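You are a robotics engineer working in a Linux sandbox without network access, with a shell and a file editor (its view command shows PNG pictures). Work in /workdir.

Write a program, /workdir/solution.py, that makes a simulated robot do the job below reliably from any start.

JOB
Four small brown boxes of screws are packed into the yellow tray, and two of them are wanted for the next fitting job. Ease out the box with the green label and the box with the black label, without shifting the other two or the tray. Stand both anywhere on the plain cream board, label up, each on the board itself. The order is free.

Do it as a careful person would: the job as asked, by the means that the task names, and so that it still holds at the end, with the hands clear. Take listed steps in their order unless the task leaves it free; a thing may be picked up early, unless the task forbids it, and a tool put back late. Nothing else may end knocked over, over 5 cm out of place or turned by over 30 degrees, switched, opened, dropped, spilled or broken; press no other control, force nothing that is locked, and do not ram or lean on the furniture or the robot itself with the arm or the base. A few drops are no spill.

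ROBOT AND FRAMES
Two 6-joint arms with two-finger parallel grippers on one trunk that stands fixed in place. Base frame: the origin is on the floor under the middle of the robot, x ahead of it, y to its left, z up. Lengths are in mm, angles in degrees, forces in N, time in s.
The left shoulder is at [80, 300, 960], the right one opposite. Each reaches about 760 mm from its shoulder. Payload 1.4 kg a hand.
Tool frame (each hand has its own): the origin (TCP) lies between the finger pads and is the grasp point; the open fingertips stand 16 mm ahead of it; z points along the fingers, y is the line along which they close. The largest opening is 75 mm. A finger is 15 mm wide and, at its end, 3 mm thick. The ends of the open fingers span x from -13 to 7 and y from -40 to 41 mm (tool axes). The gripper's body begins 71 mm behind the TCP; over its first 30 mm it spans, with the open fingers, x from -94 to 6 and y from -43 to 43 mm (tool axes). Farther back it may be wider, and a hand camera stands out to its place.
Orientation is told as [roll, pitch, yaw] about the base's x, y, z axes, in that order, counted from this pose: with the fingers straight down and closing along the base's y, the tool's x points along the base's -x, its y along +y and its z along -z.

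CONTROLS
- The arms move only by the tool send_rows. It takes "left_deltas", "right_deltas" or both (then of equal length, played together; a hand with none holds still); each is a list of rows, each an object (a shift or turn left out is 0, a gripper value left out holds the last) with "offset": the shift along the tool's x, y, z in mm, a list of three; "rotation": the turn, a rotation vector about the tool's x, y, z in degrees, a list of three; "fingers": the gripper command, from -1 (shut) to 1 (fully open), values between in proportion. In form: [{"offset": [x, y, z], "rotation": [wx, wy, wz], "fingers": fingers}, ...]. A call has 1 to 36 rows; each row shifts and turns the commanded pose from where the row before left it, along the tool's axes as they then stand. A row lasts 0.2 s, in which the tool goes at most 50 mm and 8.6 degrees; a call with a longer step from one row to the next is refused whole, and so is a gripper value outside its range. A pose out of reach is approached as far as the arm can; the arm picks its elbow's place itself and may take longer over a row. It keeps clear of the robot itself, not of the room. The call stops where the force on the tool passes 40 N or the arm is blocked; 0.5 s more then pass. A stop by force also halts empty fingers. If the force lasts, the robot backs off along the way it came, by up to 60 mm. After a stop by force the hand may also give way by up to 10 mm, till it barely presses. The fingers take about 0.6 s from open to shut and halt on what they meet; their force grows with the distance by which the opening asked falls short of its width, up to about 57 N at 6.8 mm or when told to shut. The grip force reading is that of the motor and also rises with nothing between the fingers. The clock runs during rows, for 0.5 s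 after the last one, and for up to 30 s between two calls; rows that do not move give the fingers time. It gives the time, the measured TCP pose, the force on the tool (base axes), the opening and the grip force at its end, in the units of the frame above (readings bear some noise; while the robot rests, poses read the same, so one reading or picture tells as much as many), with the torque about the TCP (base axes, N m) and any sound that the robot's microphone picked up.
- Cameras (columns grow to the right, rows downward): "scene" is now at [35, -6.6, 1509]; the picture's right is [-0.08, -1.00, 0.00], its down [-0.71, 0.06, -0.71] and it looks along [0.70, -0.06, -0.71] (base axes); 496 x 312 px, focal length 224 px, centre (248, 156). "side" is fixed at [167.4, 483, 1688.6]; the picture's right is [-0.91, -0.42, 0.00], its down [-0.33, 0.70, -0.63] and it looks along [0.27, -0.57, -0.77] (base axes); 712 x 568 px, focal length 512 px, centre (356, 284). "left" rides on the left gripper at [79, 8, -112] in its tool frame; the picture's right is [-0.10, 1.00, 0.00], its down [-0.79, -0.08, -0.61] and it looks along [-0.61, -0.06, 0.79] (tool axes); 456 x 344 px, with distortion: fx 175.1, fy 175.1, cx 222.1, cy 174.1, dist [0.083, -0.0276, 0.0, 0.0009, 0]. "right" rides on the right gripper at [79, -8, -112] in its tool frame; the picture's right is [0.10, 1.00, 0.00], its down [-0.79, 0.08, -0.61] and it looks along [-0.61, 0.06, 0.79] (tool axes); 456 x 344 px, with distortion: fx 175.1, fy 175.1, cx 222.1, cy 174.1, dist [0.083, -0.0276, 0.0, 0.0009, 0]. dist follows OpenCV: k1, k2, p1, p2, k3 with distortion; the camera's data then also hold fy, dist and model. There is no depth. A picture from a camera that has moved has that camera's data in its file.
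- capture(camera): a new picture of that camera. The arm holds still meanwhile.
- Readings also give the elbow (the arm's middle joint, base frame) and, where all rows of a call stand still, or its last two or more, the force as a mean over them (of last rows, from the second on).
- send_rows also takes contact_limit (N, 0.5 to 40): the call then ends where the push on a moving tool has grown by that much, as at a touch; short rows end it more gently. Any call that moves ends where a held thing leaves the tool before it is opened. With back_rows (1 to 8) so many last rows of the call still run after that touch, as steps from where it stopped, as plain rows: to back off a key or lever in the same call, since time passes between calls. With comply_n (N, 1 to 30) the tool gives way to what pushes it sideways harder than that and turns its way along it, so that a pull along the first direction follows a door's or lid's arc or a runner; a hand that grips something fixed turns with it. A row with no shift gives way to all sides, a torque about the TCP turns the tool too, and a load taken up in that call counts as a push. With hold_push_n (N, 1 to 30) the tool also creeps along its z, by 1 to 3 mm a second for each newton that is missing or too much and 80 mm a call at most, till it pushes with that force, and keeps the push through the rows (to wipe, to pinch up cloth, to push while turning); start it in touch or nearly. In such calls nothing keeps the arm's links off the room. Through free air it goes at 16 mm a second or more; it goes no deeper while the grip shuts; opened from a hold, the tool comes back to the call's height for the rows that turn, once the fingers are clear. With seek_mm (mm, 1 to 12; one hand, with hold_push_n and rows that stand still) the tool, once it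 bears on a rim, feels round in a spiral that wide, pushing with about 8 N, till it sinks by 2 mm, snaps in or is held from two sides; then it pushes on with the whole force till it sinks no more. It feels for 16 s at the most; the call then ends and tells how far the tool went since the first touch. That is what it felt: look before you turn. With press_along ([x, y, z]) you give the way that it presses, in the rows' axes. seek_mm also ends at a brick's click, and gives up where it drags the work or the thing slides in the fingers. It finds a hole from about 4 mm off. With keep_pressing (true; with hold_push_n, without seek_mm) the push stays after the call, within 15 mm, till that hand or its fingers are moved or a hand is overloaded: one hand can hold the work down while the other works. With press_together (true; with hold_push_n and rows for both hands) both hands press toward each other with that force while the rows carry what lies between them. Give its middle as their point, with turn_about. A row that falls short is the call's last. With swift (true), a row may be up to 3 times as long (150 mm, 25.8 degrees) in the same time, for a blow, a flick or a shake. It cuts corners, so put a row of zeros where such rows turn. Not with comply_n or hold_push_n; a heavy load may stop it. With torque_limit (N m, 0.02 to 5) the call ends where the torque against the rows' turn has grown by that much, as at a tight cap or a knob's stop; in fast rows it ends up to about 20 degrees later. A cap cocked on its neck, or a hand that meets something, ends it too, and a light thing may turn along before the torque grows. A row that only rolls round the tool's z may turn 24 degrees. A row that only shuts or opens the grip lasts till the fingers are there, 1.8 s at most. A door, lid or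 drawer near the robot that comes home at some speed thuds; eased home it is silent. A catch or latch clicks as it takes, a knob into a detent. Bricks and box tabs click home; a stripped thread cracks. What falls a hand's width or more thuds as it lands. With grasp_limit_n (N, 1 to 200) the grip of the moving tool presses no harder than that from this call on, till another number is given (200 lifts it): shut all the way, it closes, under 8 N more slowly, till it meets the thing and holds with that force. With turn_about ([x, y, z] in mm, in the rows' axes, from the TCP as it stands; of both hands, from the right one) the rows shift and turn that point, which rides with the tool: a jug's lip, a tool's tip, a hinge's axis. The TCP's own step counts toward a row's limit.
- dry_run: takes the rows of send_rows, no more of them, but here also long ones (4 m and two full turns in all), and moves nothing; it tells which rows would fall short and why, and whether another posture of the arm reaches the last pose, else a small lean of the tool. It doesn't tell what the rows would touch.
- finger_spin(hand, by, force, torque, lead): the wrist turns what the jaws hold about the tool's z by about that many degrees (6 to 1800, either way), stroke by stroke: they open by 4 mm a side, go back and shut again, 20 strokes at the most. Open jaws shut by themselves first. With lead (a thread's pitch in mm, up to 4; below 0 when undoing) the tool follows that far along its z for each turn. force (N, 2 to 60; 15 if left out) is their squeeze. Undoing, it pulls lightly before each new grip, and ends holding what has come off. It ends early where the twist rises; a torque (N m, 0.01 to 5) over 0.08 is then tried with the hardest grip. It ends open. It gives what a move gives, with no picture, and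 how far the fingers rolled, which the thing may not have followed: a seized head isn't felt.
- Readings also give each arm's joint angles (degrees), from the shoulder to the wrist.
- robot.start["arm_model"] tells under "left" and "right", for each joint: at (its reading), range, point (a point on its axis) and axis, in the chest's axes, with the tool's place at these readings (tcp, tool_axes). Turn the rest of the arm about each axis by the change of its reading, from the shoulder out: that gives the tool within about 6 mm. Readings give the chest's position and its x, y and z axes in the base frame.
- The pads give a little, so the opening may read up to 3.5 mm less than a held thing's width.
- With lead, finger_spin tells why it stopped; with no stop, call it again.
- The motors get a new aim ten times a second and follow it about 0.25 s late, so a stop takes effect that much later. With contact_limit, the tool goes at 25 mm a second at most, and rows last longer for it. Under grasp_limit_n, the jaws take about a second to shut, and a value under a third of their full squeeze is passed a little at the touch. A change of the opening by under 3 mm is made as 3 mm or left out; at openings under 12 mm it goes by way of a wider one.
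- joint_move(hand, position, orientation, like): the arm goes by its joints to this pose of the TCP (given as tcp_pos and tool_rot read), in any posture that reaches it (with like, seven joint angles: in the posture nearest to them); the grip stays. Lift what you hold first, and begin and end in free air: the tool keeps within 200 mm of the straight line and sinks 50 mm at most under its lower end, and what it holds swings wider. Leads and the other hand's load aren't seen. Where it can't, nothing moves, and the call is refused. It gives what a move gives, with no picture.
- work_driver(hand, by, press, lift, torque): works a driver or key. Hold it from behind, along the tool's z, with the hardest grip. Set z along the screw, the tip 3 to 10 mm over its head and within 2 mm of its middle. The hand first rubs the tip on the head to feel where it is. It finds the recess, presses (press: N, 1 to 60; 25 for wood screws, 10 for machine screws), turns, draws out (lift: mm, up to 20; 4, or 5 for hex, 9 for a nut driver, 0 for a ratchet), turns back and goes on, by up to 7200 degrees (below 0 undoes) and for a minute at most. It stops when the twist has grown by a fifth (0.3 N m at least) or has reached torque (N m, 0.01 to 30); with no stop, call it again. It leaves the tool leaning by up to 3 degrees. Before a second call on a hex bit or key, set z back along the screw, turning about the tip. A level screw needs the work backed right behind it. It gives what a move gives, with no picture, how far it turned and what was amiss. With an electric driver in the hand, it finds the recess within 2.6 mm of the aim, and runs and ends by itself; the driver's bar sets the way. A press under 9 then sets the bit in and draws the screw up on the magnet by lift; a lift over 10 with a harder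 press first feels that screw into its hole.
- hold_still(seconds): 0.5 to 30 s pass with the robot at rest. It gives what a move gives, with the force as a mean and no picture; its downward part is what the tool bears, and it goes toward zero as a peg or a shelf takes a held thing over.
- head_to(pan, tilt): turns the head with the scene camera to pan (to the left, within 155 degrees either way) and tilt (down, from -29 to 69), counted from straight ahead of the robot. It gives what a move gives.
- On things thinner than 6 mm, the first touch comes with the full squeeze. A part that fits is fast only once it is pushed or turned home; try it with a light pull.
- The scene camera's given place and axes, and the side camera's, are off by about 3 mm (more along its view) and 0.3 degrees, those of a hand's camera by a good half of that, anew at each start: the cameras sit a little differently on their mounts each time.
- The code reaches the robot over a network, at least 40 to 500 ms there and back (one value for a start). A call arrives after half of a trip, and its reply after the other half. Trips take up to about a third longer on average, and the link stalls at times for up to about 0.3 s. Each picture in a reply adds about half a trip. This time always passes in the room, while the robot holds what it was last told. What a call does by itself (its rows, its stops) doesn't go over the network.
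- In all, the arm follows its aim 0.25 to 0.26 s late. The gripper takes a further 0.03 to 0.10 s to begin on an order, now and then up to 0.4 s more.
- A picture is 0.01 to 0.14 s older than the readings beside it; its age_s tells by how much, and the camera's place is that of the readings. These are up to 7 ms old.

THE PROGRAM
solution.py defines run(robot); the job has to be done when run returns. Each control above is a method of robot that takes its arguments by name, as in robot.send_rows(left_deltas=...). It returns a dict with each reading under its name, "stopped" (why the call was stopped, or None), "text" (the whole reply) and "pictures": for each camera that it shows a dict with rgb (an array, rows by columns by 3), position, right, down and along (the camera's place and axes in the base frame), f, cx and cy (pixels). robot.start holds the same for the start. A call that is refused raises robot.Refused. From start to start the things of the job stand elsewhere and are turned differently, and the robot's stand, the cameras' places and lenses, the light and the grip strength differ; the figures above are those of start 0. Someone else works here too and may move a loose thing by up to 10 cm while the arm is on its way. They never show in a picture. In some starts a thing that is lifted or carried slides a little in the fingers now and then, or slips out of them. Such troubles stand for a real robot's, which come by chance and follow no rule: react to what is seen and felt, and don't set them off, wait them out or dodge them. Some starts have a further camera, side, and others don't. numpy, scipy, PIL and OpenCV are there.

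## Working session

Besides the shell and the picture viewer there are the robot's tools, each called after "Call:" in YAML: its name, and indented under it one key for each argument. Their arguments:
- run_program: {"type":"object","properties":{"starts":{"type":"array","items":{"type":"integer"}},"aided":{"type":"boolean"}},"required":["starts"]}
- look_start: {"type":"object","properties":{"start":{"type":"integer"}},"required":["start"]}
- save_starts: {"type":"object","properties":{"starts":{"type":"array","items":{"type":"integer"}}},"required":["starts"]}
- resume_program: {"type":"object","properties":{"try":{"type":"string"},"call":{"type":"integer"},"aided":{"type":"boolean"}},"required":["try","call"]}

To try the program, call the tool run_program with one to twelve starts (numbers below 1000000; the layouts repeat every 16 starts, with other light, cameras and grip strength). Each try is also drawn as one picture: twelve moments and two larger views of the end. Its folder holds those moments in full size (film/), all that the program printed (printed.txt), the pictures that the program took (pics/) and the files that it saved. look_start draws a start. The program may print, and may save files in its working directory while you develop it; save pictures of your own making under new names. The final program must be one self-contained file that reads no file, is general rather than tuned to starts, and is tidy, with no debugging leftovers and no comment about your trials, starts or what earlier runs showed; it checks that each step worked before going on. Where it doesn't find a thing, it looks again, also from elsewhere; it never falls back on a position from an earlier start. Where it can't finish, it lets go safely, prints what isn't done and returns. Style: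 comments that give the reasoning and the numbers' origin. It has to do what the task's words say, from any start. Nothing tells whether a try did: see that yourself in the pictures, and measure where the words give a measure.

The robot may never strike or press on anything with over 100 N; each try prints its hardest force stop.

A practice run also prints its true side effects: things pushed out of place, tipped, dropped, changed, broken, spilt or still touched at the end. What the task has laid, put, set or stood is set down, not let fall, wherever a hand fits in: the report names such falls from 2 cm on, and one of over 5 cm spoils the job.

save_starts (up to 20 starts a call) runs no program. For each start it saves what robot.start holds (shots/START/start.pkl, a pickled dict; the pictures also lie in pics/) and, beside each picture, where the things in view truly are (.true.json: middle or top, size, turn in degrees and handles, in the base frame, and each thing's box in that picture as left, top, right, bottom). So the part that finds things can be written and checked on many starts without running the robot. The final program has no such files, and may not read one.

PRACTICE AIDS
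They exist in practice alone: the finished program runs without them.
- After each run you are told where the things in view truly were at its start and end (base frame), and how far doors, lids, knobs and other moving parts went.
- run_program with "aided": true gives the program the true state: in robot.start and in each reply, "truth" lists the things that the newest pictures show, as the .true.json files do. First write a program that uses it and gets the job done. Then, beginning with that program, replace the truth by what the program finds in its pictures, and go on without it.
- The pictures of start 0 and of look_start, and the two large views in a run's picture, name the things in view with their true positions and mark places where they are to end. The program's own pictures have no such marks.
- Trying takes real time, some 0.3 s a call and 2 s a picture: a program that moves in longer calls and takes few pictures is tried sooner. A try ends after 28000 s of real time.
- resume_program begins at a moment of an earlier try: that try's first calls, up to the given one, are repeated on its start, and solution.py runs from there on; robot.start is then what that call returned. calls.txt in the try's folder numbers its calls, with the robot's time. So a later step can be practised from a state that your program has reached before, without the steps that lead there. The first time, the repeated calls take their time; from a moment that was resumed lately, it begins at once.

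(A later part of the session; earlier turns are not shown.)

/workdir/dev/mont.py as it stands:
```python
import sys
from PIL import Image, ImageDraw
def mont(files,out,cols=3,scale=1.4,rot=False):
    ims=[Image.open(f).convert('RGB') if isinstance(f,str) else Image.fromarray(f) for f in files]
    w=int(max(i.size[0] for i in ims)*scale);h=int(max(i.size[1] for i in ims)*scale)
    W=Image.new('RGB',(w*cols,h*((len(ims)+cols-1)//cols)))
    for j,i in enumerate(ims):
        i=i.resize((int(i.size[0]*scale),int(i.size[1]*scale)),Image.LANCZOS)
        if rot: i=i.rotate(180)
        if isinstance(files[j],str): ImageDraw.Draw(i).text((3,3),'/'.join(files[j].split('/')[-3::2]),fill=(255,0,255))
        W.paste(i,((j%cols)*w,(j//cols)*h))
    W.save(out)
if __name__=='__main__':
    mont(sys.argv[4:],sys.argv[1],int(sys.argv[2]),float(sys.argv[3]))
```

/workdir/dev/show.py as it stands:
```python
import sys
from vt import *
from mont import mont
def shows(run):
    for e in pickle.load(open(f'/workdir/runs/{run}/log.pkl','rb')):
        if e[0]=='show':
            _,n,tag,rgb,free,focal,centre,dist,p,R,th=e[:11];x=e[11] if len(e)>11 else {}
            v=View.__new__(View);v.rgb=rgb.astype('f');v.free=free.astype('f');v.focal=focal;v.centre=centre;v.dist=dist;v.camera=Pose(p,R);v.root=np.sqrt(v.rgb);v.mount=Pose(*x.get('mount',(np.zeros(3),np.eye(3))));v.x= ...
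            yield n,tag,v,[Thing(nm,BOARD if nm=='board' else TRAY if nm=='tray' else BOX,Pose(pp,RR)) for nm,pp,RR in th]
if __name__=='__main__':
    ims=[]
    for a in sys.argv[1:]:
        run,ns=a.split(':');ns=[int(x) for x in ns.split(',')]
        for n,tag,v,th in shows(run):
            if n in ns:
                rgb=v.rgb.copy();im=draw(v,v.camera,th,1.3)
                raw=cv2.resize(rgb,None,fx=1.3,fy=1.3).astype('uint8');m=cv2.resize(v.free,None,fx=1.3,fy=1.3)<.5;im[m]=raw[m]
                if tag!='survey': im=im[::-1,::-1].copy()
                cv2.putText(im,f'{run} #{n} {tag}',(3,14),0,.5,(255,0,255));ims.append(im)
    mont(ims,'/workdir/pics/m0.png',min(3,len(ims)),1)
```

Call:
run_program:
  starts: [2,3,4,5,6,7,8,9]
  aided: true

```text
start 2: the program ran to its end; ended at 126 s after 85 calls; force stops 0; side effects: none; picture: runs/009_start2/film.png
truly, at the start (base frame, mm): box of three and a half by sixteen screws middle [480.0, -173.0, 930.0], turned 180.0 degrees; cream panel offcut middle [419.0, 167.0, 909.0], turned 0.0 degrees; box of five by seventy screws middle [480.0, -247.0, 930.0], turned 180.0 degrees; box of four by thirty screws middle [480.0, -321.0, 930.0], turned 180.0 degrees; dowelled frame middle [420.0, -671.0, 915.0], turned -90.0 degrees; open-ended spanner middle [535.0, -621.0, 902.0], turned -86.0 degrees; parts tray middle [480.0, -210.0, 917.0], turned 90.0 degrees; abrasives drawer middle [539.0, 436.0, 782.0], slid to 0.0 (shut 0.0, open 336.0); frame stile middle [420.0, -784.0, 915.0], slid to 0.0 (shut 0.0, open 12.0); hinge borer switch middle [697.0, 405.0, 968.0], turned to -8.0 degrees (shut -8.0, open 8.0); hinge borer middle [610.0, 550.0, 1089.0], turned -90.0 degrees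; disc sander switch middle [607.0, 20.0, 917.0], turned to -8.0 degrees (shut -8.0, open 8.0); hinge borer bit middle [648.0, 550.0, 1015.0], turned to 0.0 degrees (shut 0.0, open 360.0); box of four by forty screws middle [480.0, -99.0, 930.0], turned -180.0 degrees; worktop joint middle [660.0, -577.0, 919.0], turned -90.0 degrees
truly, at the end (base frame, mm): box of three and a half by sixteen screws middle [405.0, 160.0, 945.0], turned -142.0 degrees; cream panel offcut middle [419.0, 167.0, 909.0], turned 0.0 degrees; box of five by seventy screws middle [421.0, 61.0, 945.0], turned -151.0 degrees; box of four by thirty screws middle [480.0, -321.0, 930.0], turned -180.0 degrees; dowelled frame middle [420.0, -671.0, 915.0], turned -90.0 degrees; parts tray middle [480.0, -210.0, 917.0], turned 90.0 degrees; open-ended spanner middle [535.0, -621.0, 902.0], turned -86.0 degrees; abrasives drawer middle [539.0, 436.0, 782.0], slid to 0.0 (shut 0.0, open 336.0); frame stile middle [420.0, -784.0, 915.0], slid to 0.0 (shut 0.0, open 12.0); hinge borer middle [610.0, 550.0, 1089.0], turned -90.0 degrees; hinge borer bit middle [648.0, 550.0, 1015.0], turned to 0.0 degrees (shut 0.0, open 360.0); borer clamp arm middle [580.0, 727.0, 1014.0], turned to 84.4 degrees (shut -2.0, open 87.0); worktop joint middle [660.0, -577.0, 919.0], turned -90.0 degrees; box of four by forty screws middle [480.0, -99.0, 930.0], turned -180.0 degrees; hinge borer head middle [675.0, 550.0, 1117.0], slid to -0.0 (shut 0.0, open 69.0); borer toggle clamp middle [580.0, 766.0, 1008.0], turned to 85.0 degrees (shut 0.0, open 85.0)
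truly, parts that move: abrasives drawer slides from 0 (shut) to 336 (open) mm: 0 at the start, 0 to 0 on the way, 0 at the end; frame stile slides from 0 (shut) to 12 (open) mm: 0 at the start, 0 to 0 on the way, 0 at the end; hinge borer switch turns from -8 (shut) to 8 (open) degrees: -8 at the start, -8 to -8 on the way, -8 at the end; disc sander switch turns from -8 (shut) to 8 (open) degrees: -8 at the start, -8 to -8 on the way, -8 at the end; hinge borer bit turns from 0 (shut) to 360 (open) degrees: 0 at the start, 0 to 0 on the way, 0 at the end; hinge borer head slides from 0 (shut) to 69 (open) mm: -0 at the start, -0 to -0 on the way, -0 at the end; borer toggle clamp turns from 0 (shut) to 85 (open) degrees: 85 at the start, 85 to 85 on the way, 85 at the end; borer clamp arm turns from -2 (shut) to 87 (open) degrees: 84.4 at the start, 84.4 to 84.4 on the way, 84.4 at the end
Setback: stopped in row 6 (right hand): the held thing left the tool
Done: both boxes stand on the board.

start 3: the program ran to its end; ended at 167 s after 91 calls; force stops 0; side effects: none; picture: runs/009_start3/film.png
truly, at the start (base frame, mm): box of three and a half by sixteen screws middle [580.0, -223.0, 930.0], turned 180.0 degrees; cream panel offcut middle [593.0, 110.0, 909.0], turned -180.0 degrees; box of five by seventy screws middle [580.0, -297.0, 930.0], turned 180.0 degrees; parts tray middle [580.0, -260.0, 917.0], turned 90.0 degrees; box of four by thirty screws middle [580.0, -371.0, 930.0], turned 180.0 degrees; box of four by forty screws middle [580.0, -149.0, 930.0], turned -180.0 degrees; abrasives drawer middle [639.0, 386.0, 782.0], slid to 0.0 (shut 0.0, open 336.0); edging drawer middle [639.0, -147.0, 782.0], slid to 0.0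 (shut 0.0, open 336.0)
truly, at the end (base frame, mm): box of three and a half by sixteen screws middle [574.0, 74.0, 945.0], turned -158.0 degrees; cream panel offcut middle [593.0, 110.0, 909.0], turned -180.0 degrees; box of five by seventy screws middle [616.0, -5.0, 945.0], turned -167.0 degrees; box of four by thirty screws middle [580.0, -371.0, 930.0], turned -180.0 degrees; dowelled frame middle [520.0, -721.0, 915.0], turned -90.0 degrees; parts tray middle [580.0, -260.0, 917.0], turned 90.0 degrees; open-ended spanner middle [635.0, -671.0, 902.0], turned -86.0 degrees
truly, parts that move: abrasives drawer slides from 0 (shut) to 336 (open) mm: 0 at the start, 0 to 0 on the way, 0 at the end; edging drawer slides from 0 (shut) to 336 (open) mm: 0 at the start, 0 to 0 on the way, 0 at the end; disc sander switch turns from -8 (shut) to 8 (open) degrees: -8 at the start, -8 to -8 on the way, -8 at the end; edging iron dial turns from 0 (shut) to 120 (open) degrees: 0 at the start, 0 to 0 on the way, 0 at the end; disc sander disc turns from 0 (shut) to 360 (open) degrees: -0 at the start, -0 to -0 on the way, -0 at the end; worktop bolt nut turns from 0 (shut) to 1080 (open) degrees: -0 at the start, -0 to -0 on the way, -0 at the end; hinge borer switch turns from -8 (shut) to 8 (open) degrees: -8 at the start, -8 to -8 on the way, -8 at the end
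Setback: stopped in row 8 (right hand): the held thing left the tool
Setback: the place for the box does not look as it did
Done: both boxes stand on the board.

start 4: the program ran to its end; ended at 503 s after 168 calls; force stops 0; side effects: none; picture: runs/009_start4/film.png
truly, at the start (base frame, mm): box of three and a half by sixteen screws middle [530.0, -223.0, 930.0], turned 180.0 degrees; cream panel offcut middle [531.0, 99.0, 909.0], turned -179.0 degrees; box of five by seventy screws middle [530.0, -297.0, 930.0], turned 180.0 degrees; parts tray middle [530.0, -260.0, 917.0], turned 90.0 degrees; box of four by thirty screws middle [530.0, -371.0, 930.0], turned 180.0 degrees; box of four by forty screws middle [530.0, -149.0, 930.0], turned -180.0 degrees; abrasives drawer middle [589.0, 386.0, 782.0], slid to 0.0 (shut 0.0, open 336.0); edging drawer middle [589.0, -147.0, 782.0], slid to 0.0 (shut 0.0, open 336.0); hinge borer middle [660.0, 500.0, 1089.0], turned -90.0 degrees; dowelled frame middle [470.0, -721.0, 915.0], turned -90.0 degrees; disc sander switch middle [657.0, -30.0, 917.0], turned to -8.0 degrees (shut -8.0, open 8.0)
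truly, at the end (base frame, mm): box of three and a half by sixteen screws middle [517.0, 79.0, 945.0], turned -156.0 degrees; cream panel offcut middle [531.0, 99.0, 909.0], turned -179.0 degrees; box of five by seventy screws middle [532.0, -11.0, 945.0], turned -164.0 degrees; dowelled frame middle [470.0, -721.0, 915.0], turned -90.0 degrees; frame stile middle [470.0, -834.0, 915.0], slid to 0.0 (shut 0.0, open 12.0); trial hob heat dial middle [439.0, 900.0, 937.0], turned to 210.0 degrees (shut 210.0, open 0.0); box of four by thirty screws middle [530.0, -371.0, 930.0], turned 180.0 degrees
truly, parts that move: abrasives drawer slides from 0 (shut) to 336 (open) mm: 0 at the start, 0 to 0 on the way, 0 at the end; edging drawer slides from 0 (shut) to 336 (open) mm: 0 at the start, 0 to 0 on the way, 0 at the end; disc sander switch turns from -8 (shut) to 8 (open) degrees: -8 at the start, -8 to -8 on the way, -8 at the end; borer clamp arm turns from -2 (shut) to 87 (open) degrees: 84.4 at the start, 84.4 to 84.4 on the way, 84.4 at the end; edging iron dial turns from 0 (shut) to 120 (open) degrees: 0 at the start, 0 to 0 on the way, 0 at the end; disc sander disc turns from 0 (shut) to 360 (open) degrees: -0 at the start, -0 to -0 on the way, -0 at the end; worktop bolt nut turns from 0 (shut) to 1080 (open) degrees: -0 at the start, -0 to -0 on the way, -0 at the end; hinge borer switch turns from -8 (shut) to 8 (open) degrees: -8 at the start, -8 to -8 on the way, -8 at the end
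Setback: not found: board
Setback: no free place on the board is within reach
Setback: not found: board
Setback: not found: board
Setback: not found: board
Setback: no free place on the board is within reach
Setback: not found: board
Setback: not found: board
Not done: ['green', 'black']

start 5: the program ran to its end; ended at 137 s after 68 calls; force stops 0; side effects: none; picture: runs/009_start5/film.png
truly, at the start (base frame, mm): box of three and a half by sixteen screws middle [530.0, -123.0, 930.0], turned 180.0 degrees; cream panel offcut middle [488.0, 210.0, 909.0], turned -3.0 degrees; box of five by seventy screws middle [530.0, -197.0, 930.0], turned 180.0 degrees; box of four by thirty screws middle [530.0, -271.0, 930.0], turned 180.0 degrees; parts tray middle [530.0, -160.0, 917.0], turned 90.0 degrees; box of four by forty screws middle [530.0, -49.0, 930.0], turned -180.0 degrees; dowelled frame middle [470.0, -621.0, 915.0], turned -90.0 degrees; abrasives drawer middle [589.0, 486.0, 782.0], slid to 0.0 (shut 0.0, open 336.0); open-ended spanner middle [585.0, -571.0, 902.0], turned -86.0 degrees; edging drawer middle [589.0, -47.0, 782.0], slid to 0.0 (shut 0.0, open 336.0); disc sander switch middle [657.0, 70.0, 917.0], turned to -8.0 degrees (shut -8.0, open 8.0)
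truly, at the end (base frame, mm): box of three and a half by sixteen screws middle [468.0, 200.0, 945.0], turned -130.0 degrees; cream panel offcut middle [488.0, 210.0, 909.0], turned -3.0 degrees; box of five by seventy screws middle [495.0, 106.0, 945.0], turned -138.0 degrees; dowelled frame middle [470.0, -621.0, 915.0], turned -90.0 degrees; box of four by thirty screws middle [530.0, -271.0, 930.0], turned -180.0 degrees; frame stile middle [470.0, -734.0, 915.0], slid to 0.0 (shut 0.0, open 12.0); open-ended spanner middle [585.0, -571.0, 902.0], turned -86.0 degrees; abrasives drawer middle [589.0, 486.0, 782.0], slid to 0.0 (shut 0.0, open 336.0); parts tray middle [530.0, -160.0, 917.0], turned 90.0 degrees
truly, parts that move: abrasives drawer slides from 0 (shut) to 336 (open) mm: 0 at the start, 0 to 0 on the way, 0 at the end; edging drawer slides from 0 (shut) to 336 (open) mm: 0 at the start, 0 to 0 on the way, 0 at the end; disc sander switch turns from -8 (shut) to 8 (open) degrees: -8 at the start, -8 to -8 on the way, -8 at the end; frame stile slides from 0 (shut) to 12 (open) mm: 0 at the start, 0 to 0 on the way, 0 at the end; edging iron dial turns from 0 (shut) to 120 (open) degrees: 0 at the start, 0 to 0 on the way, 0 at the end; disc sander disc turns from 0 (shut) to 360 (open) degrees: -0 at the start, -0 to -0 on the way, -0 at the end; worktop bolt nut turns from 0 (shut) to 1080 (open) degrees: -0 at the start, -0 to -0 on the way, -0 at the end; hinge borer switch turns from -8 (shut) to 8 (open) degrees: -8 at the start, -8 to -8 on the way, -8 at the end
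Done: both boxes stand on the board.

start 6: the program ran to its end; ended at 94 s after 59 calls; force stops 0; side effects: none; picture: runs/009_start6/film.png
truly, at the start (base frame, mm): box of three and a half by sixteen screws middle [480.0, -173.0, 930.0], turned 180.0 degrees; cream panel offcut middle [451.0, 157.0, 909.0], turned -180.0 degrees; box of five by seventy screws middle [480.0, -247.0, 930.0], turned 180.0 degrees; box of four by thirty screws middle [480.0, -321.0, 930.0], turned 180.0 degrees; dowelled frame middle [420.0, -671.0, 915.0], turned -90.0 degrees; open-ended spanner middle [535.0, -621.0, 902.0], turned -86.0 degrees; parts tray middle [480.0, -210.0, 917.0], turned 90.0 degrees; abrasives drawer middle [539.0, 436.0, 782.0], slid to 0.0 (shut 0.0, open 336.0); frame stile middle [420.0, -784.0, 915.0], slid to 0.0 (shut 0.0, open 12.0); hinge borer switch middle [697.0, 405.0, 968.0], turned to -8.0 degrees (shut -8.0, open 8.0); hinge borer middle [610.0, 550.0, 1089.0], turned -90.0 degrees; hinge borer bit middle [648.0, 550.0, 1015.0], turned to 0.0 degrees (shut 0.0, open 360.0); disc sander switch middle [607.0, 20.0, 917.0], turned to -8.0 degrees (shut -8.0, open 8.0); box of four by forty screws middle [480.0, -99.0, 930.0], turned -180.0 degrees; worktop bolt nut middle [660.0, -553.0, 928.0], turned to -0.0 degrees (shut 0.0, open 1080.0); worktop joint middle [660.0, -577.0, 919.0], turned -90.0 degrees
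truly, at the end (base frame, mm): box of three and a half by sixteen screws middle [440.0, 161.0, 945.0], turned -129.0 degrees; cream panel offcut middle [451.0, 157.0, 909.0], turned -180.0 degrees; box of five by seventy screws middle [461.0, 51.0, 945.0], turned -154.0 degrees; box of four by thirty screws middle [480.0, -321.0, 930.0], turned -180.0 degrees; dowelled frame middle [420.0, -671.0, 915.0], turned -90.0 degrees; open-ended spanner middle [535.0, -621.0, 902.0], turned -86.0 degrees; parts tray middle [480.0, -210.0, 917.0], turned 90.0 degrees; frame stile middle [420.0, -784.0, 915.0], slid to 0.0 (shut 0.0, open 12.0); abrasives drawer middle [539.0, 436.0, 782.0], slid to 0.0 (shut 0.0, open 336.0); hinge borer middle [610.0, 550.0, 1089.0], turned -90.0 degrees; hinge borer bit middle [648.0, 550.0, 1015.0], turned to 0.0 degrees (shut 0.0, open 360.0); worktop bolt nut middle [660.0, -553.0, 928.0], turned to -0.0 degrees (shut 0.0, open 1080.0); worktop joint middle [660.0, -577.0, 919.0], turned -90.0 degrees; box of four by forty screws middle [480.0, -99.0, 930.0], turned 180.0 degrees; hinge borer head middle [675.0, 550.0, 1117.0], slid to -0.0 (shut 0.0, open 69.0)
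truly, parts that move: abrasives drawer slides from 0 (shut) to 336 (open) mm: 0 at the start, 0 to 0 on the way, 0 at the end; frame stile slides from 0 (shut) to 12 (open) mm: 0 at the start, 0 to 0 on the way, 0 at the end; hinge borer switch turns from -8 (shut) to 8 (open) degrees: -8 at the start, -8 to -8 on the way, -8 at the end; hinge borer bit turns from 0 (shut) to 360 (open) degrees: 0 at the start, 0 to 0 on the way, 0 at the end; disc sander switch turns from -8 (shut) to 8 (open) degrees: -8 at the start, -8 to -8 on the way, -8 at the end; worktop bolt nut turns from 0 (shut) to 1080 (open) degrees: -0 at the start, -0 to -0 on the way, -0 at the end; hinge borer head slides from 0 (shut) to 69 (open) mm: -0 at the start, -0 to -0 on the way, -0 at the end; borer toggle clamp turns from 0 (shut) to 85 (open) degrees: 85 at the start, 85 to 85 on the way, 85 at the end
Done: both boxes stand on the board.

start 7: the program ran to its end; ended at 109 s after 66 calls; force stops 0; side effects: none; picture: runs/009_start7/film.png
truly, at the start (base frame, mm): box of three and a half by sixteen screws middle [530.0, -173.0, 930.0], turned 180.0 degrees; cream panel offcut middle [530.0, 158.0, 909.0], turned -175.0 degrees; box of five by seventy screws middle [530.0, -247.0, 930.0], turned 180.0 degrees; box of four by thirty screws middle [530.0, -321.0, 930.0], turned 180.0 degrees; parts tray middle [530.0, -210.0, 917.0], turned 90.0 degrees; box of four by forty screws middle [530.0, -99.0, 930.0], turned -180.0 degrees; abrasives drawer middle [589.0, 436.0, 782.0], slid to 0.0 (shut 0.0, open 336.0); edging drawer middle [589.0, -97.0, 782.0], slid to 0.0 (shut 0.0, open 336.0); dowelled frame middle [470.0, -671.0, 915.0], turned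 -90.0 degrees; open-ended spanner middle [585.0, -621.0, 902.0], turned -86.0 degrees; hinge borer middle [660.0, 550.0, 1089.0], turned -90.0 degrees
truly, at the end (base frame, mm): box of three and a half by sixteen screws middle [512.0, 124.0, 945.0], turned -151.0 degrees; cream panel offcut middle [530.0, 158.0, 909.0], turned -175.0 degrees; box of five by seventy screws middle [557.0, 47.0, 945.0], turned -159.0 degrees; dowelled frame middle [470.0, -671.0, 915.0], turned -90.0 degrees; box of four by thirty screws middle [530.0, -321.0, 930.0], turned 180.0 degrees; open-ended spanner middle [585.0, -621.0, 902.0], turned -86.0 degrees; frame stile middle [470.0, -784.0, 915.0], slid to 0.0 (shut 0.0, open 12.0); parts tray middle [530.0, -210.0, 917.0], turned 90.0 degrees; abrasives drawer middle [589.0, 436.0, 782.0], slid to 0.0 (shut 0.0, open 336.0)
truly, parts that move: abrasives drawer slides from 0 (shut) to 336 (open) mm: 0 at the start, 0 to 0 on the way, 0 at the end; edging drawer slides from 0 (shut) to 336 (open) mm: 0 at the start, 0 to 0 on the way, 0 at the end; frame stile slides from 0 (shut) to 12 (open) mm: 0 at the start, 0 to 0 on the way, 0 at the end; disc sander switch turns from -8 (shut) to 8 (open) degrees: -8 at the start, -8 to -8 on the way, -8 at the end; edging iron dial turns from 0 (shut) to 120 (open) degrees: 0 at the start, 0 to 0 on the way, 0 at the end; disc sander disc turns from 0 (shut) to 360 (open) degrees: -0 at the start, -0 to -0 on the way, -0 at the end; worktop bolt nut turns from 0 (shut) to 1080 (open) degrees: -0 at the start, -0 to -0 on the way, -0 at the end; hinge borer switch turns from -8 (shut) to 8 (open) degrees: -8 at the start, -8 to -8 on the way, -8 at the end
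Done: both boxes stand on the board.

start 8: the program ran to its end; ended at 121 s after 71 calls; force stops 0; side effects: none; picture: runs/009_start8/film.png
truly, at the start (base frame, mm): box of three and a half by sixteen screws middle [530.0, -223.0, 930.0], turned 180.0 degrees; cream panel offcut middle [512.0, 106.0, 909.0], turned -174.0 degrees; box of five by seventy screws middle [530.0, -297.0, 930.0], turned 180.0 degrees; parts tray middle [530.0, -260.0, 917.0], turned 90.0 degrees; box of four by thirty screws middle [530.0, -371.0, 930.0], turned 180.0 degrees; box of four by forty screws middle [530.0, -149.0, 930.0], turned -180.0 degrees; abrasives drawer middle [589.0, 386.0, 782.0], slid to 0.0 (shut 0.0, open 336.0); edging drawer middle [589.0, -147.0, 782.0], slid to 0.0 (shut 0.0, open 336.0); hinge borer middle [660.0, 500.0, 1089.0], turned -90.0 degrees; disc sander switch middle [657.0, -30.0, 917.0], turned to -8.0 degrees (shut -8.0, open 8.0); dowelled frame middle [470.0, -721.0, 915.0], turned -90.0 degrees
truly, at the end (base frame, mm): box of three and a half by sixteen screws middle [497.0, 94.0, 945.0], turned -139.0 degrees; cream panel offcut middle [512.0, 106.0, 909.0], turned -174.0 degrees; box of five by seventy screws middle [535.0, 2.0, 945.0], turned -149.0 degrees; dowelled frame middle [470.0, -721.0, 915.0], turned -90.0 degrees; frame stile middle [470.0, -834.0, 915.0], slid to 0.0 (shut 0.0, open 12.0); borer clamp arm middle [630.0, 677.0, 1014.0], turned to 84.4 degrees (shut -2.0, open 87.0); abrasives drawer middle [589.0, 386.0, 782.0], slid to 0.0 (shut 0.0, open 336.0); hinge borer middle [660.0, 500.0, 1089.0], turned -90.0 degrees; box of four by thirty screws middle [530.0, -371.0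, 930.0], turned 180.0 degrees; hinge borer bit middle [698.0, 500.0, 1015.0], turned to 0.0 degrees (shut 0.0, open 360.0)
truly, parts that move: abrasives drawer slides from 0 (shut) to 336 (open) mm: 0 at the start, 0 to 0 on the way, 0 at the end; edging drawer slides from 0 (shut) to 336 (open) mm: 0 at the start, 0 to 0 on the way, 0 at the end; disc sander switch turns from -8 (shut) to 8 (open) degrees: -8 at the start, -8 to -8 on the way, -8 at the end; borer clamp arm turns from -2 (shut) to 87 (open) degrees: 84.4 at the start, 84.4 to 84.4 on the way, 84.4 at the end; hinge borer bit turns from 0 (shut) to 360 (open) degrees: 0 at the start, 0 to 0 on the way, 0 at the end; frame stile slides from 0 (shut) to 12 (open) mm: 0 at the start, 0 to 0 on the way, 0 at the end; edging iron dial turns from 0 (shut) to 120 (open) degrees: 0 at the start, 0 to 0 on the way, 0 at the end; disc sander disc turns from 0 (shut) to 360 (open) degrees: -0 at the start, -0 to -0 on the way, -0 at the end
Done: both boxes stand on the board.

start 9: the program ran to its end; ended at 87 s after 62 calls; force stops 0; side effects: none; picture: runs/009_start9/film.png
truly, at the start (base frame, mm): box of three and a half by sixteen screws middle [480.0, -223.0, 930.0], turned 180.0 degrees; cream panel offcut middle [410.0, 104.0, 909.0], turned -173.0 degrees; box of five by seventy screws middle [480.0, -297.0, 930.0], turned 180.0 degrees; box of four by thirty screws middle [480.0, -371.0, 930.0], turned 180.0 degrees; dowelled frame middle [420.0, -721.0, 915.0], turned -90.0 degrees; parts tray middle [480.0, -260.0, 917.0], turned 90.0 degrees; abrasives drawer middle [539.0, 386.0, 782.0], slid to 0.0 (shut 0.0, open 336.0); open-ended spanner middle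 [535.0, -671.0, 902.0], turned -86.0 degrees; hinge borer middle [610.0, 500.0, 1089.0], turned -90.0 degrees; hinge borer bit middle [648.0, 500.0, 1015.0], turned to 0.0 degrees (shut 0.0, open 360.0); hinge borer switch middle [697.0, 355.0, 968.0], turned to -8.0 degrees (shut -8.0, open 8.0); box of four by forty screws middle [480.0, -149.0, 930.0], turned -180.0 degrees; hinge borer head middle [675.0, 500.0, 1117.0], slid to -0.0 (shut 0.0, open 69.0); frame stile middle [420.0, -834.0, 915.0], slid to 0.0 (shut 0.0, open 12.0)
truly, at the end (base frame, mm): box of three and a half by sixteen screws middle [398.0, 110.0, 945.0], turned -130.0 degrees; cream panel offcut middle [410.0, 104.0, 909.0], turned -173.0 degrees; box of five by seventy screws middle [414.0, -1.0, 945.0], turned -155.0 degrees; box of four by thirty screws middle [480.0, -371.0, 930.0], turned -180.0 degrees; dowelled frame middle [420.0, -721.0, 915.0], turned -90.0 degrees; parts tray middle [480.0, -260.0, 917.0], turned 90.0 degrees; open-ended spanner middle [535.0, -671.0, 902.0], turned -86.0 degrees; borer clamp arm middle [580.0, 677.0, 1014.0], turned to 84.4 degrees (shut -2.0, open 87.0); hinge borer middle [610.0, 500.0, 1089.0], turned -90.0 degrees; hinge borer bit middle [648.0, 500.0, 1015.0], turned to 0.0 degrees (shut 0.0, open 360.0); box of four by forty screws middle [480.0, -149.0, 930.0], turned 180.0 degrees; borer toggle clamp middle [580.0, 716.0, 1008.0], turned to 85.0 degrees (shut 0.0, open 85.0); abrasives drawer middle [539.0, 386.0, 782.0], slid to 0.0 (shut 0.0, open 336.0); frame stile middle [420.0, -834.0, 915.0], slid to 0.0 (shut 0.0, open 12.0); hinge borer head middle [675.0, 500.0, 1117.0], slid to -0.0 (shut 0.0, open 69.0); worktop bolt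 nut middle [660.0, -603.0, 928.0], turned to -0.0 degrees (shut 0.0, open 1080.0)
truly, parts that move: abrasives drawer slides from 0 (shut) to 336 (open) mm: 0 at the start, 0 to 0 on the way, 0 at the end; hinge borer bit turns from 0 (shut) to 360 (open) degrees: 0 at the start, 0 to 0 on the way, 0 at the end; hinge borer switch turns from -8 (shut) to 8 (open) degrees: -8 at the start, -8 to -8 on the way, -8 at the end; hinge borer head slides from 0 (shut) to 69 (open) mm: -0 at the start, -0 to -0 on the way, -0 at the end; frame stile slides from 0 (shut) to 12 (open) mm: 0 at the start, 0 to 0 on the way, 0 at the end; borer clamp arm turns from -2 (shut) to 87 (open) degrees: 84.4 at the start, 84.4 to 84.4 on the way, 84.4 at the end; borer toggle clamp turns from 0 (shut) to 85 (open) degrees: 85 at the start, 85 to 85 on the way, 85 at the end; edging drawer slides from 0 (shut) to 336 (open) mm: 0 at the start, 0 to 0 on the way, 0 at the end
Done: both boxes stand on the board.
```

```bash
cd /workdir/dev; python3 summ.py 009
```

```text
009_start2 
   green42..... s1 res40 s13 far:1.00/30(9.7,z4) b-0.4
   black42.... STOP[ the held thing left t]
   black42.... s1 res97 s6 far:1.00/38(13.8,z8) s7(2.2,z13) s7(1.7,z2) b-1.1 <Done: both boxes stand on the board.>
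009_start3 
   green54..... s5 res26 s11 far:1.00/37(4.9,z7) b-1.0
   black54.... STOP[ the held thing left t]
   black54..... s2 res46 s3 far:0.00/7 <Setback: the place for the box does not look as it> s4 far:1.00/1 res41 s9 far:0.93/7(9.2,z8) s9(1.5,z-1) b-1.8 <Done: both boxes stand on the board.>
009_start4 
   green46..... s1 res34 s1 far:0.90/39(9.6,z14) s1(4.4,z2) b-1.3
   black42.... s1 res51 s0 far:1.00/20(1.8,z16) s1(1.9,z2) b-1.6 <Setback: not found: board> <Setback: no free place on the board is within reac> <Setback: not found: board> <Setback: not found: board> <Setback: not found: board> <Setback: no free place on the board is within reac> <Setback: not found: board> <Setback: not found: board> <Not done: ['green', 'black']>
009_start5 
   green54..... s1 res23 s2 far:0.97/28(6.4,z12) s2(1.4,z0) b-1.5
   black46..... s1 res39 s1 far:0.94/34(4.2,z18) s1(2.8,z-0) b-1.5 <Done: both boxes stand on the board.>
009_start6 
   green46.... s0 res49 s1 far:0.97/24(11.0,z11) s2(4.3,z1) b-1.4
   black38.... s0 res63 s1 far:0.82/30(7.4,z13) s1(1.6,z1) b-1.2 <Done: both boxes stand on the board.>
009_start7 
   green50..... s2 res31 s3 far:1.00/44(5.3,z11) s3(3.1,z-0) b-1.6
   black50..... s2 res47 s1 far:1.00/7(9.4,z14) s1(4.7,z0) b-2.1 <Done: both boxes stand on the board.>
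009_start8 
   green46..... s2 res47 s3 far:1.00/31(9.6,z16) s3(2.5,z0) b-1.3
   black42.... s3 res56 s3 far:0.81/23(6.0,z18) s3(1.0,z0) b-1.5 <Done: both boxes stand on the board.>
009_start9 
   green38..... s0 res69 s0 far:1.00/30(6.2,z18) s0(1.9,z2) b-1.5
   black38.... s1 res128 s0 far:1.00/39(8.4,z10) s1(3.5,z2) b-2.1 <Done: both boxes stand on the board.>
```

```bash
cd /workdir/dev; grep -n "survey" ../runs/009_start4/dev.txt | sed -n 3,12p | cut -c1-150; grep " far " ../runs/009_start3/dev.txt ../runs/009_start7/dev.txt ../runs/009_start6/dev.txt| cut -c1-220
```

```text
128: #28 survey  board:0.49/30[481. 188. 909.]-89 green:0.96/22[541.  84. 928.]24 purple:0.98/26[ 540. -149.  928.]-0 blue:1.00/26[ 540. -373.  928.]-
129: #29 survey  board:0.44/34[ 477. -527.  909.]84 green:0.96/26[541.  85. 928.]25 purple:0.98/26[ 540. -149.  928.]-0 blue:1.00/26[ 540. -373.  928.
130: #30 survey  board:0.63/23[1066. -234.  909.]0 green:0.96/26[541.  85. 928.]25 purple:0.98/26[ 540. -149.  928.]-0 blue:1.00/26[ 540. -373.  928.]
131: #31 survey  green:0.96/26[541.  85. 928.]25 purple:0.98/26[ 540. -149.  928.]-0 blue:1.00/26[ 540. -373.  928.]-1 black:0.98/26[556. -10. 928.]15
132: #32 survey  board:0.58/33[ 485. -527.  909.]87 green:0.98/26[542.  84. 928.]23 purple:0.96/26[ 542. -149.  928.]1 blue:1.00/20[ 542. -374.  928.]
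133: #33 survey  board:0.39/29[483. 187. 909.]-88 green:0.98/22[542.  84. 928.]22 purple:0.96/26[ 542. -149.  928.]1 blue:1.00/20[ 542. -374.  928.]0 
134: #34 survey  board:0.62/20[1069. -227.  909.]-0 green:0.98/26[542.  84. 928.]23 purple:0.96/26[ 542. -149.  928.]1 blue:1.00/20[ 542. -374.  928.]
135: #35 survey  green:0.98/26[542.  84. 928.]23 purple:0.96/26[ 542. -149.  928.]1 blue:1.00/20[ 542. -374.  928.]0 black:0.94/26[558.  -9. 928.]15
136: #36 survey  board:0.46/29[477. 190. 909.]-90 blue:0.96/26[ 537. -372.  928.]-2 green:1.00/23[540.  83. 928.]24 purple:1.00/26[ 539. -148.  928.]-
137: #37 survey  board:0.61/33[1072. -236.  909.]6 blue:0.96/26[ 537. -372.  928.]-2 green:1.00/26[540.  84. 928.]24 purple:1.00/26[ 539. -148.  928.]
../runs/009_start3/dev.txt: #12 far err [-4.7 -1.4 -8.2] [-1.1  2.6 -1.4] step [ 3.7 -2.4 -1.6 -0.9 -0.4 -0.3] board:1.00/37
../runs/009_start3/dev.txt: #31 far err [-5.5 -2.5 -9.5] [-0.3  3.1 -0.3] step [ 4.8 -0.2 -3.2 -1.9 -0.4 -0.3] board:0.00/7 tray:0.00/15 green:0.93/40 purple:1.00/11
../runs/009_start3/dev.txt: #33 far err [-7.   4.8 -8.2] [ 1.7  2.3 -0.1] step [-1.   5.6  1.3  1.3 -0.7  0.1] board:1.00/1 tray:0.00/1 blue:0.74/43 purple:1.00/43
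../runs/009_start3/dev.txt: #36 far err [ -4.7  -5.6 -12.9] [ 2.6  3.6 -0.1] step [ 3.3 -8.3 -4.7  1.5  1.  -0. ] board:0.93/7 tray:0.82/17 green:0.83/38 purple:0.57/14
../runs/009_start7/dev.txt: #12 far err [ 1.4 -2.2 -3.2] [-2.   1.  -0.4] step [ 0.1 -1.1 -1.9 -0.8  0.6 -0.9] board:1.00/44
../runs/009_start7/dev.txt: #26 far err [-2.4 -4.3 -4.5] [-1.7  1.  -0.2] step [-1.1 -2.3 -2.6 -0.3  0.6 -0.5] board:1.00/7 tray:0.16/18 green:0.90/51 purple:1.00/11
../runs/009_start6/dev.txt: #11 far err [  4.2 -14.9 -18.8] [-4.5  3.6 -1.5] step [ -1.5 -10.2  -5.   -0.5   1.6   0. ] board:0.97/24
../runs/009_start6/dev.txt: #24 far err [  0.4 -13.1 -15.3] [-3.4  4.  -1.4] step [ 0.9 -6.9 -2.6 -0.6 -0.5  0.7] board:0.82/30 tray:0.87/19 green:1.00/35 purple:0.64/13
```

```bash
cd /workdir/dev; python3 show.py 009_start3:31,36,38 009_start7:26 009_start6:24 009_start4:28
```

```text
(no output)
```

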